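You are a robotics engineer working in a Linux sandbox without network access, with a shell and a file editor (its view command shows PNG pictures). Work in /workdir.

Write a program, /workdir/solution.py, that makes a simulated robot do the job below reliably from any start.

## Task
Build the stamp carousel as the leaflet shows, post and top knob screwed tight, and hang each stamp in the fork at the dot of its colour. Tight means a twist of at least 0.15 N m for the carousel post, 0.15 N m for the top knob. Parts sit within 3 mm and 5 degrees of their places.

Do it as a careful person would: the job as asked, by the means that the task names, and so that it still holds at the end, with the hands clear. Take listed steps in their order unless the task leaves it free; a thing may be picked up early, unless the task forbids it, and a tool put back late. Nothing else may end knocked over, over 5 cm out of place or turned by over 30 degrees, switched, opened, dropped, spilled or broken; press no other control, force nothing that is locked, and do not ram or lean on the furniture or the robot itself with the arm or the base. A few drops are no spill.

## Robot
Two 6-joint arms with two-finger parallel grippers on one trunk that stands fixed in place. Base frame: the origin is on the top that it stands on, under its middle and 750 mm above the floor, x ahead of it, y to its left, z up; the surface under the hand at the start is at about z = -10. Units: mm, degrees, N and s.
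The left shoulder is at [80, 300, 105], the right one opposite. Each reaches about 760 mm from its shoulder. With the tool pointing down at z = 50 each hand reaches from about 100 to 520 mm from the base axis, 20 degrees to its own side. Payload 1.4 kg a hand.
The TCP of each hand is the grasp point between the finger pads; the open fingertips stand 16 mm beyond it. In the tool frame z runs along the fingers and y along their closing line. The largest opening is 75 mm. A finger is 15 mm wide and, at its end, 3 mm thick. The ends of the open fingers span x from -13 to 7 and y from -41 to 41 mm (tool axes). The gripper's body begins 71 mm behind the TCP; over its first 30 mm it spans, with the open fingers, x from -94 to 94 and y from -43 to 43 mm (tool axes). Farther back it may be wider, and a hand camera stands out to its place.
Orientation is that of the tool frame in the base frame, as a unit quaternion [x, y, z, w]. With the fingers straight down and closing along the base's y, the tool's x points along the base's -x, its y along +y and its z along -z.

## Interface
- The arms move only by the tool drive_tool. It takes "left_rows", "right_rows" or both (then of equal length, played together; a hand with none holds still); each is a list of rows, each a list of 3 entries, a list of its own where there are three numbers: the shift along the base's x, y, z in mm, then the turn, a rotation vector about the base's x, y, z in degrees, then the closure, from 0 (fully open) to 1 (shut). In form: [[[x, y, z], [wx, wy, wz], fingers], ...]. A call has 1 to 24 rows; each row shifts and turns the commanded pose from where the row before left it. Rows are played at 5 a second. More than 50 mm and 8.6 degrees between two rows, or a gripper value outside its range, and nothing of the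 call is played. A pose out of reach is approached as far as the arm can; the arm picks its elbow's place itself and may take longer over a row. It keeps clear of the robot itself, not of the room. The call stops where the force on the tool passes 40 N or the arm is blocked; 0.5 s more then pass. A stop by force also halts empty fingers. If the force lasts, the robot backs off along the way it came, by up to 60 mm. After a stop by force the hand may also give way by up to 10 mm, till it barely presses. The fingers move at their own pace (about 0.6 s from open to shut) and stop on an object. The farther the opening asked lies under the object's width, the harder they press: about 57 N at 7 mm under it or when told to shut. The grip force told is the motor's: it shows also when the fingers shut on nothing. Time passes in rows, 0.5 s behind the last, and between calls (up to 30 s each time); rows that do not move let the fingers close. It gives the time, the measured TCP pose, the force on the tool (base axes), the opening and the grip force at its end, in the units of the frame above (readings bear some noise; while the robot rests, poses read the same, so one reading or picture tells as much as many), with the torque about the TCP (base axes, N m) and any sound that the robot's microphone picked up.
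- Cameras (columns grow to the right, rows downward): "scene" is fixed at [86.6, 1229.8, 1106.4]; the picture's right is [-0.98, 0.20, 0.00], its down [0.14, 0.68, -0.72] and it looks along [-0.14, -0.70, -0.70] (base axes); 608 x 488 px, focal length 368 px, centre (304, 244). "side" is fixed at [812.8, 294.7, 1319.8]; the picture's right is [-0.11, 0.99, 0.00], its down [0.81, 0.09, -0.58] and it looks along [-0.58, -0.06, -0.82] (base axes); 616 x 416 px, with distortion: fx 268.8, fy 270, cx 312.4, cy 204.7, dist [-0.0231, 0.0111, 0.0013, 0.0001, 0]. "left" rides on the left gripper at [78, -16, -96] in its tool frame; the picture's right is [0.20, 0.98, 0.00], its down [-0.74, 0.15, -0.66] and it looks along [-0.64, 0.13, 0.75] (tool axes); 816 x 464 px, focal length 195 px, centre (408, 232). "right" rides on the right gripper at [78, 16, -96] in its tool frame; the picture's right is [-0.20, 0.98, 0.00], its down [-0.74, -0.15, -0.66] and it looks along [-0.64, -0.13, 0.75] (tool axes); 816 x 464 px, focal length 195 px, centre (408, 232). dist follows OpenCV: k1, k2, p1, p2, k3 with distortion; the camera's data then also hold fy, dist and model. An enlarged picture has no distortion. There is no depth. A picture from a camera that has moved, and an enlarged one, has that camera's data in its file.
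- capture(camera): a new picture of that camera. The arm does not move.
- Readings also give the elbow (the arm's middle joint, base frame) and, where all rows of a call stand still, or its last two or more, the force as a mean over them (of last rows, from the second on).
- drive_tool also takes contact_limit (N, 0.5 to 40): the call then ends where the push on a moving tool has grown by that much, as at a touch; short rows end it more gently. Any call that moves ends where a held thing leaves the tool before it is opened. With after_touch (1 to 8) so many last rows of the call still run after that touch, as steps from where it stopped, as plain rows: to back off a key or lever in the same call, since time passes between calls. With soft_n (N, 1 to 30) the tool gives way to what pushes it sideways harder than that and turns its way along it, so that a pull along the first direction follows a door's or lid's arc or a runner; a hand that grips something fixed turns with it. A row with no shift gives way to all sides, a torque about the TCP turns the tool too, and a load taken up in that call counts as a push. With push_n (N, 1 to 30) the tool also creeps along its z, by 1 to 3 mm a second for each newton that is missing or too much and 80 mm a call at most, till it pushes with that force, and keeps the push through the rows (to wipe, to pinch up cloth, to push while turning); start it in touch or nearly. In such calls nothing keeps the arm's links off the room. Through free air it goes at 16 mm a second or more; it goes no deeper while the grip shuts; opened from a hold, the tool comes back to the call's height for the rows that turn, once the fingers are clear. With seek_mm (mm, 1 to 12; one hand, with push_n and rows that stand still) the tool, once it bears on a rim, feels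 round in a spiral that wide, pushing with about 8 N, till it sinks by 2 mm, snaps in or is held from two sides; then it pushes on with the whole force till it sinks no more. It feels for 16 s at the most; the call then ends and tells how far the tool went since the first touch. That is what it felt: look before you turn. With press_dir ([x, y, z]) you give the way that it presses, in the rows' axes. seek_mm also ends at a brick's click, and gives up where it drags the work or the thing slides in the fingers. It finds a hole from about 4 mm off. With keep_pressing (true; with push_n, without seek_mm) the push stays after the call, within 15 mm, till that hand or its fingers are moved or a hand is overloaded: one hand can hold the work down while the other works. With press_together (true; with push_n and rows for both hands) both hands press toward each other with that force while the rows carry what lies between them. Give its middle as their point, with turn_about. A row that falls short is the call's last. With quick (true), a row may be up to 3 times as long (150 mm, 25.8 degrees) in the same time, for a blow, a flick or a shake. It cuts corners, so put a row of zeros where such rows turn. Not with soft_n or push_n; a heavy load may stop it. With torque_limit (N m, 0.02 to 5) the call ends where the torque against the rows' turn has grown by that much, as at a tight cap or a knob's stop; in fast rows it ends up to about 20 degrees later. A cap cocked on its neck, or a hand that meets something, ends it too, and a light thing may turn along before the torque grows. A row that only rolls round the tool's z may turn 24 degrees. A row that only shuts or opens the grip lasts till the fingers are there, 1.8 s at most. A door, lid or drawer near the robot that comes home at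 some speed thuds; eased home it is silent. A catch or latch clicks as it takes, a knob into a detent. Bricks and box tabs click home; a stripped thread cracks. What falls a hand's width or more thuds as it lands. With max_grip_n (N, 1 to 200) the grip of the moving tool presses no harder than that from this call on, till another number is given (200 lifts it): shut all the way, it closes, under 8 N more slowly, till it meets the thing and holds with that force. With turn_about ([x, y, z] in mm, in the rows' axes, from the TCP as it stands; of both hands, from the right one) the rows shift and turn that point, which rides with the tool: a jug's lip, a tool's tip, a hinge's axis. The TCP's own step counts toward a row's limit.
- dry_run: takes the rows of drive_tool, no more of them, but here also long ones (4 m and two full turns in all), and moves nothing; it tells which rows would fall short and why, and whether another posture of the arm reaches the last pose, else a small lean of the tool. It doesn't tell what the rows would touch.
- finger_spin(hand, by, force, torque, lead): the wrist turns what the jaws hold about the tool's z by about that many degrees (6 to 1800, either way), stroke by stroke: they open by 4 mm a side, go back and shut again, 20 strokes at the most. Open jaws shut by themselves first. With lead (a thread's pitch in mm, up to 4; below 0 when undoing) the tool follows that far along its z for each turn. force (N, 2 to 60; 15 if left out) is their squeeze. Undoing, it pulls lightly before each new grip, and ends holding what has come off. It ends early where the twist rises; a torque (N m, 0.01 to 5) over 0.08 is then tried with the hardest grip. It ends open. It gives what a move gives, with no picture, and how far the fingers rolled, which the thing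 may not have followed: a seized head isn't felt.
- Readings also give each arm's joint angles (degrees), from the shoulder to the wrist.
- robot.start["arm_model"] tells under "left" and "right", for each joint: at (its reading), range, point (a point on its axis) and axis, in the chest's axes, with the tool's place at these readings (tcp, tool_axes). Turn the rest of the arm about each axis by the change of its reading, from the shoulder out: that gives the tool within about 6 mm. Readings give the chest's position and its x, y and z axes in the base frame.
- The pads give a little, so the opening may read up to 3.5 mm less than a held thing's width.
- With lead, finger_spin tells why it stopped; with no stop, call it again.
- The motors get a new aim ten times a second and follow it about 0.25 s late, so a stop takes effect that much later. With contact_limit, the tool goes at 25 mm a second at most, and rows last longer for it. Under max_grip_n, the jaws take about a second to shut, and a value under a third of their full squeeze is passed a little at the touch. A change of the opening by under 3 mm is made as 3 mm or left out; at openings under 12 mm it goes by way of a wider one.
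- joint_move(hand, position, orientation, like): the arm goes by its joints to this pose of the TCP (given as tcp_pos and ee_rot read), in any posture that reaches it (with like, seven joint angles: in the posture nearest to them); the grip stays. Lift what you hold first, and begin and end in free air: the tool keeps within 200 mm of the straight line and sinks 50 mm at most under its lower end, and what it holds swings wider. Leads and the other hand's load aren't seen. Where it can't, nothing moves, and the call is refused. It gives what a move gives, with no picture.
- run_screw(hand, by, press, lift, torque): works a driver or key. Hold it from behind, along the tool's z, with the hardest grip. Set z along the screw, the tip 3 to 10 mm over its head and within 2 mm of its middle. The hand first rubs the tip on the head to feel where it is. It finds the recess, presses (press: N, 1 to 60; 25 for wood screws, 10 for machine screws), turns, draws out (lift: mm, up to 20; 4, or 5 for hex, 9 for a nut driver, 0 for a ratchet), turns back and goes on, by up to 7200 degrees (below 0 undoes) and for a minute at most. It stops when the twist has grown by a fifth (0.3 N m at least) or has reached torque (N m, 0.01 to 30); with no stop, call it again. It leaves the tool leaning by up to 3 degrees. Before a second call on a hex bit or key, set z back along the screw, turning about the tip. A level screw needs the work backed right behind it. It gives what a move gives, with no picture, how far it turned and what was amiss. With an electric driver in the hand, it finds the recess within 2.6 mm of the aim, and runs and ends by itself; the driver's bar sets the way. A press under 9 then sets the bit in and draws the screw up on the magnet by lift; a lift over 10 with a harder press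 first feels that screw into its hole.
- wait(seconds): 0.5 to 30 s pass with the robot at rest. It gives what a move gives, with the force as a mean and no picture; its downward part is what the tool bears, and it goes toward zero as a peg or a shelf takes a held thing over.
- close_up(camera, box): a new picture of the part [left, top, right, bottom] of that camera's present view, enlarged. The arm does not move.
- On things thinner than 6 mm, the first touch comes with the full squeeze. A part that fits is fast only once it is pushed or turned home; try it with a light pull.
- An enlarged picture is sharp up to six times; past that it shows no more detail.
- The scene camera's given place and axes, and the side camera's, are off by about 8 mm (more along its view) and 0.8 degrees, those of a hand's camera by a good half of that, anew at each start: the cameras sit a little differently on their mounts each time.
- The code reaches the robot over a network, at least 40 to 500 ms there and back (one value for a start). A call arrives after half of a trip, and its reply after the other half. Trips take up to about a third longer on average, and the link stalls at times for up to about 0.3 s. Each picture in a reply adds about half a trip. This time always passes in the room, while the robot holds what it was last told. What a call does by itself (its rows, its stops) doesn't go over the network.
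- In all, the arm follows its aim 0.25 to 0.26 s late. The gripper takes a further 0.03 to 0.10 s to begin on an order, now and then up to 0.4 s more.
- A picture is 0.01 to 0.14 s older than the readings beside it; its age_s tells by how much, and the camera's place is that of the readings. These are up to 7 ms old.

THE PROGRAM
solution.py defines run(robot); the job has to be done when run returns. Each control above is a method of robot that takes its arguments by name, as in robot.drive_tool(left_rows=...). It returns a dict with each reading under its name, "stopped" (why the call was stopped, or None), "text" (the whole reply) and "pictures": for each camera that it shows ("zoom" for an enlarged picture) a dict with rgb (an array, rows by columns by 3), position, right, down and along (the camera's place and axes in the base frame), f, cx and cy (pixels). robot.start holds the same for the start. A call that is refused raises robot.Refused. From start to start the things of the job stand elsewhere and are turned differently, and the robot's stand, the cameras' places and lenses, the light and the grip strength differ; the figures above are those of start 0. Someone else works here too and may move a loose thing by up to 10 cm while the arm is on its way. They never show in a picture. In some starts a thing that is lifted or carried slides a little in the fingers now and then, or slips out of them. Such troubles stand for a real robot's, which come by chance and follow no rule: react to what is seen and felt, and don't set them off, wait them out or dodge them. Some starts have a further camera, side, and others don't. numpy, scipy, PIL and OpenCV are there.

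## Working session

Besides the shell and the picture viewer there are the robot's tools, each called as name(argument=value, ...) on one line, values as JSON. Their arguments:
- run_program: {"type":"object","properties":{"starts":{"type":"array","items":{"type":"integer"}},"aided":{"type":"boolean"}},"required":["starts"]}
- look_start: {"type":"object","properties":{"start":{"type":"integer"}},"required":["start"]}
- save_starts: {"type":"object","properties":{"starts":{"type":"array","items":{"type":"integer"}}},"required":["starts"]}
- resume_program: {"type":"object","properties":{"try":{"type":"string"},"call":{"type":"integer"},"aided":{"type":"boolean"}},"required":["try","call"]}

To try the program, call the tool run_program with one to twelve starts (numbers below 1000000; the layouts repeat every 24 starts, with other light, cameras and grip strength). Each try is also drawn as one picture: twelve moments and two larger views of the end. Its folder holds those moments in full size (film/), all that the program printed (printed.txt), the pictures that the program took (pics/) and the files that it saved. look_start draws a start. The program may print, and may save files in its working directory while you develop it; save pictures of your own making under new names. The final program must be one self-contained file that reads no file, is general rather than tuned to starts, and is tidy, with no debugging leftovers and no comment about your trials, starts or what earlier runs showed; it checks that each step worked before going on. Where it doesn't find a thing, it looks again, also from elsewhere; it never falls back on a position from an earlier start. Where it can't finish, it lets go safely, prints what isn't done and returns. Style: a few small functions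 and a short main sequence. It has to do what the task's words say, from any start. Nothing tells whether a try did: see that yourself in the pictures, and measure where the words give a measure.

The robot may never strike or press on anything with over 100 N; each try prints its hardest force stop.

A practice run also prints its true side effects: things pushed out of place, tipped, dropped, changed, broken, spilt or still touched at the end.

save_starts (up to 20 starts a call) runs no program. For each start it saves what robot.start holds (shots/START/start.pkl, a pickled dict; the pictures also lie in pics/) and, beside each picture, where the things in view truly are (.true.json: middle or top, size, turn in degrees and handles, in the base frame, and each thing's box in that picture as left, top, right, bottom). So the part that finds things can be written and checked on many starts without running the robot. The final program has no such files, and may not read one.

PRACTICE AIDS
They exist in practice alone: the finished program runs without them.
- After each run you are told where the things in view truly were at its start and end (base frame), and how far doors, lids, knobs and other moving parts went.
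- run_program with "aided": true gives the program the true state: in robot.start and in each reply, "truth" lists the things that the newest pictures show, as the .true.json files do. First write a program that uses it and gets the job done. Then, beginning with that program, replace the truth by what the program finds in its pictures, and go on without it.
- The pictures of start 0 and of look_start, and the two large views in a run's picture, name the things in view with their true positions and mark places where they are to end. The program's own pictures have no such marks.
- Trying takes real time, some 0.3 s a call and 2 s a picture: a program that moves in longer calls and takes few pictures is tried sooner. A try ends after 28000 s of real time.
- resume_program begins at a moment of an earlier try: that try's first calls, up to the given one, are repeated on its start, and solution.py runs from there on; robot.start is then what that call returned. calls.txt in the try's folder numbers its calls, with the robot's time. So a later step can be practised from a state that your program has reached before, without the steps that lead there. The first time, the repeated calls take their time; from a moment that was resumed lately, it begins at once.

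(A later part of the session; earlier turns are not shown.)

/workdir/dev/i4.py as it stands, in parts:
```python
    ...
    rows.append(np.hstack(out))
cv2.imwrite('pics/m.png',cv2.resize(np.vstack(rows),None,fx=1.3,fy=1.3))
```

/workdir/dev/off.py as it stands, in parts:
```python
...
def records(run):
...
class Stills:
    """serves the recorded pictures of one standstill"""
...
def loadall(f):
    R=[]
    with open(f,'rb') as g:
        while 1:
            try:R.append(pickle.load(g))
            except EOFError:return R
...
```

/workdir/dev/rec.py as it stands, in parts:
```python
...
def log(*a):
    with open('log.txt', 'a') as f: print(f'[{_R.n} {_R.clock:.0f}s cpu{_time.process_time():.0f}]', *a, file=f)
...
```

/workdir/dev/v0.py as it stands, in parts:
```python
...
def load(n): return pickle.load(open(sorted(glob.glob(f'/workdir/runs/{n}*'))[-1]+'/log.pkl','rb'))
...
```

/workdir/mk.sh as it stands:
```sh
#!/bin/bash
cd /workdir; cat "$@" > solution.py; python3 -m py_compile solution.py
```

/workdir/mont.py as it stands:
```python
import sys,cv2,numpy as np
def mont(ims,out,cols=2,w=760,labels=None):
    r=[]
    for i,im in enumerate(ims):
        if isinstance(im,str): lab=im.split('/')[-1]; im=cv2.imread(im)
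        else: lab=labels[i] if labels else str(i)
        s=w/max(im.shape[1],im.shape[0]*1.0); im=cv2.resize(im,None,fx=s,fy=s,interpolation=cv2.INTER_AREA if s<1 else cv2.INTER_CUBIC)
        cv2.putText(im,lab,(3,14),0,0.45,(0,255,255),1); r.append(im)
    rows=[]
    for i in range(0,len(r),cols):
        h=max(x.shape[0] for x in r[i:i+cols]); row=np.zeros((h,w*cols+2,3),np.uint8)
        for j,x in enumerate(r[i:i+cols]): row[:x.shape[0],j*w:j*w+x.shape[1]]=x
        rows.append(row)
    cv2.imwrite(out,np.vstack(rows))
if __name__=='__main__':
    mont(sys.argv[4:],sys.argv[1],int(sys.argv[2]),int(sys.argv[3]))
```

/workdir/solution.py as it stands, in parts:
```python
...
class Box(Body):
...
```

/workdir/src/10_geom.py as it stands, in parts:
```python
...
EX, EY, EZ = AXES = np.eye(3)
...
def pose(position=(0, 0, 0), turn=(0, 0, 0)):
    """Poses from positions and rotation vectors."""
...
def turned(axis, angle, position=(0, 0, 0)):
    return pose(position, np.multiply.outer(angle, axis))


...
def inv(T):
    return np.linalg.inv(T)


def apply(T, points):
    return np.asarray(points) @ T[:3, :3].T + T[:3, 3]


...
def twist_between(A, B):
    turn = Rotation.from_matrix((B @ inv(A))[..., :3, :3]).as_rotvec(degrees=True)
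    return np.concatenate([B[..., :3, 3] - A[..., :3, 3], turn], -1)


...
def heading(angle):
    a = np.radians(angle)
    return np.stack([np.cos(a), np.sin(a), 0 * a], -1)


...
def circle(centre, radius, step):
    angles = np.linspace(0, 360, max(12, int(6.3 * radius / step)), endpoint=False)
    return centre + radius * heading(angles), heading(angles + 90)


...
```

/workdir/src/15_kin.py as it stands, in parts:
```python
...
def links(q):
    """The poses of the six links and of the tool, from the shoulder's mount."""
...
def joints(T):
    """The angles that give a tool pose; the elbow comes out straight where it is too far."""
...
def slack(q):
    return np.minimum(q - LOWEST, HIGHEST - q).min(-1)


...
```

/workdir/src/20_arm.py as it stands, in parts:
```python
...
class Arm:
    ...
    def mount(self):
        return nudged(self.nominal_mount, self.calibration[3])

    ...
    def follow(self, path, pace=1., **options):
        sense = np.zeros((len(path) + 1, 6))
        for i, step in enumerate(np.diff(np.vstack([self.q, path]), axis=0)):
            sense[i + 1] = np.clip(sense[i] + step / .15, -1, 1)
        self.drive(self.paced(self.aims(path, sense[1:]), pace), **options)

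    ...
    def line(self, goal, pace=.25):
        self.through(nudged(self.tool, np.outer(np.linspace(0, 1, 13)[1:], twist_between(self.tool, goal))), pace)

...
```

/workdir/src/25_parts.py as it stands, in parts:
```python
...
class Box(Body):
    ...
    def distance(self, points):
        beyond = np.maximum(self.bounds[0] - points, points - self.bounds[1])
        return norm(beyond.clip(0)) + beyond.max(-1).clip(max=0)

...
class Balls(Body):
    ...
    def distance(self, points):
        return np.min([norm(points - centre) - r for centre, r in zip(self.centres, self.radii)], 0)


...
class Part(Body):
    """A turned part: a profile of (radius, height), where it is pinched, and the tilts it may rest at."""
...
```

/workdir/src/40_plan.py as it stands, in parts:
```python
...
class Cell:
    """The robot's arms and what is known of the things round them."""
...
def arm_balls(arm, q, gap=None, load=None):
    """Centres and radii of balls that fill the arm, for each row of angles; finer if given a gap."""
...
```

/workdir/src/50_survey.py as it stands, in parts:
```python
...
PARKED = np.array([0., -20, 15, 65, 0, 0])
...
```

```bash
cd /workdir && cat > dev/h3.py <<'E'
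from off import *
D=loadall('runs/022_start8/drives.pkl')
for d in D[-2:]:print(d['m'],d['a'],d['tool'][:3],d['gap'])
import re
for f in glob.glob('runs/*/log.txt'):
    for l in open(f):
        if 'TEXT' in l and ('meet' in l or 'reach' in l or 'clear' in l):print(f[5:18],l[:230].strip())
E
python3 dev/h3.py | tail -30; grep -h TEXT runs/02[12]*/log.txt | sed 's/^[^T]*TEXT//; s/[0-9.]\+/N/g' | sort | uniq -c | sort -rn | head
```

```text
016_start7/lo [56 73s cpu1] TEXT drive_tool right hand out of reach, approached as far as the arm can: row 3 (row 3: joint 4 at its end (1 is at the shoulder); short by 6.0 mm and 1.0 degrees)
016_start7/lo [59 83s cpu1] TEXT drive_tool right hand out of reach, approached as far as the arm can: row 5 (row 5: joint 4 at its end (1 is at the shoulder); short by 5.0 mm and 1.0 degrees)
016_start7/lo [60 84s cpu1] TEXT drive_tool right hand out of reach, approached as far as the arm can: row 1 (row 1: joint 4 at its end (1 is at the shoulder); short by 7.0 mm and 1.0 degrees)
016_start7/lo [61 84s cpu1] TEXT drive_tool right hand out of reach, approached as far as the arm can: row 1 (row 1: joint 4 at its end (1 is at the shoulder); short by 8.0 mm and 1.0 degrees)
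016_start7/lo [62 85s cpu1] TEXT drive_tool right hand out of reach, approached as far as the arm can: row 1 (row 1: joint 4 at its end (1 is at the shoulder); short by 13.0 mm and 1.0 degrees)
016_start7/lo [64 88s cpu1] TEXT drive_tool right hand out of reach, approached as far as the arm can: row 1 (row 1: joint 4 at its end (1 is at the shoulder); short by 6.0 mm and 1.0 degrees)
016_start7/lo [66 92s cpu1] TEXT drive_tool right hand out of reach, approached as far as the arm can: row 1 (row 1: joint 4 at its end (1 is at the shoulder); short by 9.0 mm and 1.0 degrees)
016_start7/lo [67 93s cpu1] TEXT drive_tool right hand out of reach, approached as far as the arm can: row 1 (row 1: joint 4 at its end (1 is at the shoulder); short by 7.0 mm and 1.0 degrees)
016_start7/lo [68 94s cpu1] TEXT drive_tool right hand out of reach, approached as far as the arm can: row 1 (row 1: joint 4 at its end (1 is at the shoulder); short by 5.0 mm and 1.0 degrees)
016_start7/lo [69 94s cpu1] TEXT drive_tool right hand out of reach, approached as far as the arm can: row 1 (row 1: joint 4 at its end (1 is at the shoulder); short by 6.0 mm and 1.0 degrees)
016_start7/lo [70 95s cpu1] TEXT drive_tool right hand out of reach, approached as far as the arm can: row 1 (row 1: joint 4 at its end (1 is at the shoulder); short by 8.0 mm and 1.0 degrees)
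016_start7/lo [71 96s cpu1] TEXT drive_tool right hand out of reach, approached as far as the arm can: row 1 (row 1: joint 4 at its end (1 is at the shoulder); short by 7.0 mm and 1.0 degrees)
016_start7/lo [72 97s cpu1] TEXT drive_tool right hand out of reach, approached as far as the arm can: row 1 (row 1: joint 4 at its end (1 is at the shoulder); short by 8.0 mm and 1.0 degrees)
016_start7/lo [73 98s cpu1] TEXT drive_tool right hand out of reach, approached as far as the arm can: row 1 (row 1: joint 4 at its end (1 is at the shoulder); short by 9.0 mm and 1.0 degrees)
016_start7/lo [74 99s cpu1] TEXT drive_tool right hand out of reach, approached as far as the arm can: row 1 (row 1: joint 4 at its end (1 is at the shoulder); short by 40.0 mm and 5.0 degrees)
016_start7/lo [75 100s cpu1] TEXT drive_tool right hand out of reach, approached as far as the arm can: row 1 (row 1: joint 4 at its end (1 is at the shoulder); short by 11.0 mm and 1.0 degrees)
016_start7/lo [76 101s cpu1] TEXT drive_tool right hand out of reach, approached as far as the arm can: row 2 (row 2: joint 4 at its end (1 is at the shoulder); short by 21.0 mm and 2.0 degrees)
016_start7/lo [77 102s cpu1] TEXT drive_tool right hand out of reach, approached as far as the arm can: row 2 (row 2: joint 4 at its end (1 is at the shoulder); short by 30.0 mm and 2.0 degrees)
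016_start7/lo [78 103s cpu1] TEXT drive_tool right hand out of reach, approached as far as the arm can: row 2 (row 2: joint 4 at its end (1 is at the shoulder); short by 29.0 mm and 2.0 degrees)
016_start7/lo [79 104s cpu1] TEXT drive_tool right hand out of reach, approached as far as the arm can: row 2 (row 2: joint 4 at its end (1 is at the shoulder); short by 24.0 mm and 2.0 degrees)
016_start7/lo [80 105s cpu1] TEXT drive_tool right hand out of reach, approached as far as the arm can: row 2 (row 2: joint 4 at its end (1 is at the shoulder); short by 25.0 mm and 2.0 degrees)
016_start7/lo [81 106s cpu1] TEXT drive_tool right hand out of reach, approached as far as the arm can: row 2 (row 2: joint 4 at its end (1 is at the shoulder); short by 24.0 mm and 2.0 degrees)
016_start7/lo [82 107s cpu1] TEXT drive_tool right hand out of reach, approached as far as the arm can: row 3 (row 3: joint 4 at its end (1 is at the shoulder); short by 9.0 mm and 1.0 degrees)
016_start7/lo [83 108s cpu1] TEXT drive_tool right hand out of reach, approached as far as the arm can: row 3 (row 3: joint 4 at its end (1 is at the shoulder); short by 8.0 mm and 1.0 degrees)
016_start7/lo [84 110s cpu1] TEXT drive_tool right hand out of reach, approached as far as the arm can: row 3 (row 3: joint 4 at its end (1 is at the shoulder); short by 8.0 mm and 1.0 degrees)
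016_start7/lo [85 111s cpu1] TEXT drive_tool right hand out of reach, approached as far as the arm can: row 3 (row 3: joint 4 at its end (1 is at the shoulder); short by 9.0 mm and 1.0 degrees)
016_start7/lo [88 118s cpu1] TEXT drive_tool right hand out of reach, approached as far as the arm can: row 3 (row 3: joint 4 at its end (1 is at the shoulder); short by 4.0 mm and 0.0 degrees)
016_start7/lo [89 118s cpu1] TEXT drive_tool right hand out of reach, approached as far as the arm can: row 1 (row 1: joint 4 at its end (1 is at the shoulder); short by 8.0 mm and 0.0 degrees)
016_start7/lo [94 128s cpu1] TEXT drive_tool right hand out of reach, approached as far as the arm can: row 1 (row 1: joint 4 at its end (1 is at the shoulder); short by 6.0 mm and 0.0 degrees)
016_start7/lo [96 131s cpu1] TEXT drive_tool right hand out of reach, approached as far as the arm can: row 1 (row 1: joint 4 at its end (1 is at the shoulder); short by 36.0 mm and 2.0 degrees)
      1  drive_tool left hand out of reach, approached as far as the arm can: row N (row N: the arm would meet the robot's body; short by N mm and N degrees)
```

```bash
cd /workdir && python3 dev/h3.py | head -6; cat > dev/g4.py <<'E'
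@harness
def run(robot):
    cell = Cell(robot); rng = np.random.default_rng(1); arm = cell.arms[0]; out = []
    arm.follow(np.linspace(arm.q, PARKED, 9)[1:])
    for az in (0, -45, -90):
      arm.opening = 35
      arm.follow(np.linspace(arm.q, np.array([az, 0, 10, 75, 0, 0.]), 9)[1:]); k = 0
      while k < 220:
        T = turned(EZ, rng.uniform(0, 360), arm.nominal_mount[:3, 3] + rng.uniform(70, 300 if az == -90 else 200) * heading(az + rng.uniform(-40, 40)) + rng.uniform(-95, 40) * EZ) @ turned(EY, 180 - rng.uniform(-30, 45))
        q = joints(inv(arm.nominal_mount) @ T)
        if slack(q) < 1: continue
        s = twist_between(arm.command, T); k += 1
        r = robot.robot.dry_run(left_rows=[[s[:3].tolist(), s[3:].tolist(), .53]])
        out.append((q, r['text']))
    _pk.dump(out, open('out.pkl', 'wb'))
E
./mk.sh src/*.py dev/rec.py dev/g4.py
```

```text
[ 14.07 -19.18  40.43  67.97   0.84  -1.68] [ 13.94 -18.61  40.56  67.82   1.63  -3.11] [[ -0.96  -0.27  -0.01 193.65]
 [ -0.27   0.96   0.01 336.25]
 [  0.     0.01  -1.    91.5 ]] 21.6
[ 13.31 -17.18  43.59  63.75   0.71  -2.44] [ 13.1  -16.72  44.71  62.66   0.39  -2.74] [[ -0.96  -0.27  -0.02 195.47]
 [ -0.27   0.96   0.   333.75]
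 [  0.02   0.01  -1.    72.77]] 21.6Traceback (most recent call last):
  File "/workdir/dev/h3.py", line 7, in <module>
    if 'TEXT' in l and ('meet' in l or 'reach' in l or 'clear' in l):print(f[5:18],l[:230].strip())
                                                                     ~~~~~^^^^^^^^^^^^^^^^^^^^^^^^^
BrokenPipeError: [Errno 32] Broken pipe
```

run_program(starts=[8], aided=true)

```text
start 8: the program ran to its end; ended at 59 s after 666 calls; force stops 0; side effects: none; picture: runs/023_start8/film.png
truly, at the start (base frame, mm): carousel foot middle [319.0, 211.0, 5.0], turned 168.0 degrees; brass collar middle [357.0, 369.0, 5.0], turned -133.0 degrees; red urgent stamp middle [154.0, -22.0, 29.0], turned -48.0 degrees; blue copy stamp middle [202.0, 151.0, 21.0], turned 128.0 degrees; green paid stamp middle [213.0, -60.0, 29.0], turned -133.0 degrees; yellow draft stamp middle [132.0, 118.0, 29.0], turned -133.0 degrees; purple filed stamp middle [125.0, 22.0, 29.0], turned -133.0 degrees; white sent stamp middle [297.0, 66.0, 21.0], turned -89.0 degrees; orange void stamp middle [-21.0, 129.0, 21.0], turned -21.0 degrees; black checked stamp middle [197.0, 11.0, 29.0], turned 63.0 degrees; stamp wheel middle [520.0, 353.0, 9.0], turned -133.0 degrees; nylon spacer middle [439.0, 479.0, 4.0], turned 13.0 degrees; carousel post middle [510.0, 215.0, 50.0], turned -133.0 degrees; top knob middle [397.0, 525.0, 4.0], turned -160.0 degrees; carousel parts board middle [488.0, 357.0, 1.0], turned -133.0 degrees; carousel leaflet middle [514.0, -16.0, 124.0], turned -130.0 degrees
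truly, at the end (base frame, mm): carousel foot middle [319.0, 211.0, 5.0], turned 168.0 degrees; brass collar middle [357.0, 369.0, 5.0], turned -133.0 degrees; red urgent stamp middle [154.0, -22.0, 29.0], turned -48.0 degrees; blue copy stamp middle [202.0, 151.0, 21.0], turned 128.0 degrees; green paid stamp middle [213.0, -60.0, 29.0], turned -133.0 degrees; yellow draft stamp middle [132.0, 118.0, 29.0], turned -133.0 degrees; purple filed stamp middle [125.0, 22.0, 29.0], turned -133.0 degrees; white sent stamp middle [297.0, 66.0, 21.0], turned -89.0 degrees; orange void stamp middle [-21.0, 129.0, 21.0], turned -21.0 degrees; black checked stamp middle [197.0, 11.0, 29.0], turned 63.0 degrees; stamp wheel middle [520.0, 353.0, 9.0], turned -133.0 degrees; nylon spacer middle [439.0, 479.0, 4.0], turned 13.0 degrees; carousel post middle [510.0, 215.0, 50.0], turned -133.0 degrees; top knob middle [397.0, 525.0, 4.0], turned -160.0 degrees; stamp board middle [173.0, 29.0, -5.0], turned -133.0 degrees; carousel leaflet middle [514.0, -16.0, 124.0], turned -130.0 degrees
```

```bash
cd /workdir && cat > dev/h3.py <<'E'
from off import *
import re,collections
O=pickle.load(open('runs/023_start8/out.pkl','rb'))
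for k,v in collections.Counter(re.sub(r'[-0-9.]+','N',t)[:200] for q,t in O).most_common(6):print(v,k)
R=records('023_start8');cell=Cell(Stills(R));arm=cell.arms[0];arm.calibration[3]=0
q=np.array([o[0] for o in O]);bad=np.array(['meet' in o[1] for o in O])
c,r=arm_balls(arm,q,35);c,r=c[:,7:],r[7:]
dist=lambda bs:np.min([(b.distance(apply(inv(b.T),c))-r).min(1) for b in bs],0)
M,P,B=dist(cell.fixtures[:1]),dist(cell.fixtures[3:4]),dist(cell.fixtures[4:])
im=np.full((500,1000,3),255,np.uint8)
for m,p,b,x in zip(M,P,B,bad):
    col=(0,0,255) if x else (0,160,0)
    if m>50:cv2.circle(im,(int(100+b*4),int(400-p*4)),3,col,-1)
    if min(b,p)>40:cv2.circle(im,(int(600+m*4),int(400-min(b,p)*2)),3,col,-1)
for k in range(0,60,10):
    for x in(100,600):cv2.line(im,(x+4*k,0),(x+4*k,500),(150,)*3 if k else (0,0,0))
    cv2.line(im,(0,400-4*k),(500,400-4*k),(150,)*3 if k else (0,0,0))
cv2.imwrite('pics/m.png',im)
c,r=arm_balls(arm,np.array([[13.1,-16.72,44.71,62.66,.39,-2.74]]),22);c,r=c[:,7:],r[7:];print(dist(cell.fixtures[4:]))
E
python3 dev/h3.py
```

```text
414 every row is in reach
133 left hand would fall short: row N (row N: the arm would meet the robot's body; short by N mm and N degrees; no clear posture reaches the last pose from here; it does with the tool turned by [N, N, N] 
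86 left hand would fall short: row N (row N: the arm would meet the robot's body; short by N mm and N degrees; no clear posture reaches the last pose from here)
27 left hand would fall short: row N (row N: the arm would meet the robot's body; short by N mm and N degrees; another posture of the arm reaches the last pose)
[3.53]
```

View /workdir/pics/m.png

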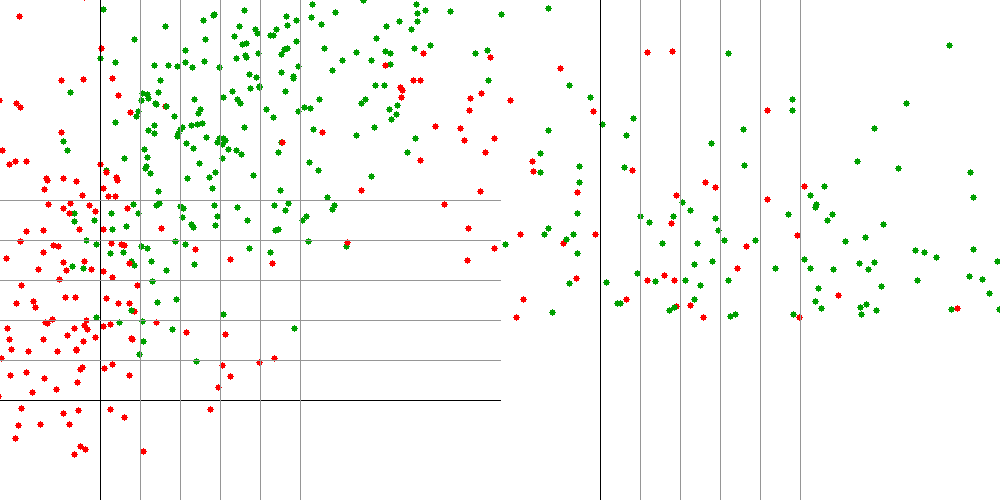

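```bash
cd /workdir && cat >> dev/h3.py <<'E'
T=arm.mount@links(q)[-1]
for i in np.where(bad&(B>12)&(P>12)&(M>8))[0][:60:2]:print(i,np.int32(q[i]),np.int32(T[i,:3,3]),np.int32([M[i],P[i],B[i]]),re.findall(r'short by [^;]*',O[i][1])[0][9:])
for j in (2,3,4):
  ok=(B>12)&(P>12)&(M>8)
  print(j,[(a,int((ok&bad&(q[:,j]//10*10==a)).sum()),int((ok&(q[:,j]//10*10==a)).sum())) for a in range(-50,90,10)])
E
python3 dev/h3.py | tail -n +6
```

```text
19 [ 30 -28  40  83   0   8] [125 349 111] [254  73  16] 17.0 mm and 2.0 degrees
368 [-67 -25  45  71   0  20] [117 201  77] [86 37 23] 6.0 mm and 2.0 degrees
403 [-70 -33  56  61 -23  76] [ 79 161  39] [66 16 31] 6.0 mm and 3.0 degrees
443 [-128    0   23   78    3   17] [-32 144 100] [49 88 82] 115.0 mm and 49.0 degrees
468 [-128  -28   40   75  -10   80] [-22 177  96] [89 64 45] 135.0 mm and 105.0 degrees
474 [-118   -6   26   79   11   53] [ 33 109 117] [ 19 102 107] 53.0 mm and 68.0 degrees
500 [-92 -30  52  71   2  36] [ 90 213  59] [67 19 14] 37.0 mm and 8.0 degrees
519 [-123    2   28   77   11   31] [ 17 132  83] [16 62 95] 87.0 mm and 58.0 degrees
527 [-118  -15   37   56  -27   66] [-87 119  86] [ 26 113 108] 149.0 mm and 88.0 degrees
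540 [-132   -9   28   71    0   67] [-49 117 104] [ 51 106 111] 116.0 mm and 96.0 degrees
559 [-124    0    9   82   16  -99] [-88  73 138] [ 11 173 174] 102.0 mm and 45.0 degrees
571 [-109  -17   43   67    7   60] [ 65 140  69] [19 46 65] 87.0 mm and 64.0 degrees
584 [-129    8   38   62   14   35] [  9 132  26] [25 41 77] 126.0 mm and 69.0 degrees
599 [-113  -14   33   80   20   64] [ 89 124 127] [ 17 100  88] 58.0 mm and 71.0 degrees
643 [-94 -27  43  60 -24  58] [ 11 117  93] [22 83 47] 68.0 mm and 51.0 degrees
646 [-126    1   12   65   10  -45] [-111   64  122] [ 18 188 174] 142.0 mm and 14.0 degrees
2 [(-50, 0, 0), (-40, 0, 0), (-30, 0, 0), (-20, 0, 0), (-10, 0, 1), (0, 2, 5), (10, 2, 11), (20, 6, 41), (30, 5, 122), (40, 12, 128), (50, 4, 58), (60, 0, 3), (70, 0, 1), (80, 0, 0)]
3 [(-50, 0, 0), (-40, 0, 0), (-30, 0, 0), (-20, 0, 0), (-10, 0, 0), (0, 0, 0), (10, 0, 0), (20, 0, 1), (30, 0, 2), (40, 0, 17), (50, 4, 56), (60, 9, 101), (70, 14, 135), (80, 4, 58)]
4 [(-50, 0, 1), (-40, 1, 14), (-30, 3, 22), (-20, 2, 42), (-10, 2, 99), (0, 14, 109), (10, 6, 45), (20, 3, 22), (30, 0, 12), (40, 0, 4), (50, 0, 0), (60, 0, 0), (70, 0, 0), (80, 0, 0)]
```

```bash
cd /workdir && cat >> dev/h3.py <<'E'
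print('XX')
c,r=arm_balls(arm,q,35);c,r=c[:,7:],r[7:]
sel=(M>8)&(q[:,0]>-100)&(P>5)
for H in (90,140,170):
 for Rr in (58,64,70,76):
  b=Part('b',[(Rr,0),(Rr,H)]);b.T=pose((60,300,0));d=dist([b])>1.5;print(H,Rr,'bad passed',(sel&d&bad).sum(),'good lost',(sel&~d&~bad).sum())
for f,s in((50,45),(58,50),(58,58),(64,58),(64,50),(64,64)):
  d=dist([Box((-42,-s,0),(f,s,140),pose((60,300,0)))])>1.5;print(f,s,(sel&d&bad).sum(),(sel&~d&~bad).sum())
E
python3 dev/h3.py | sed -n '/XX/,$p'
```

```text
XX
90 58 bad passed 77 good lost 1
90 64 bad passed 63 good lost 4
90 70 bad passed 50 good lost 11
90 76 bad passed 40 good lost 22
140 58 bad passed 26 good lost 16
140 64 bad passed 21 good lost 32
140 70 bad passed 13 good lost 42
140 76 bad passed 11 good lost 58
170 58 bad passed 15 good lost 40
170 64 bad passed 11 good lost 54
170 70 bad passed 8 good lost 74
170 76 bad passed 6 good lost 93
50 45 34 15
58 50 22 30
58 58 15 45
64 58 13 59
64 50 19 46
64 64 12 70
```

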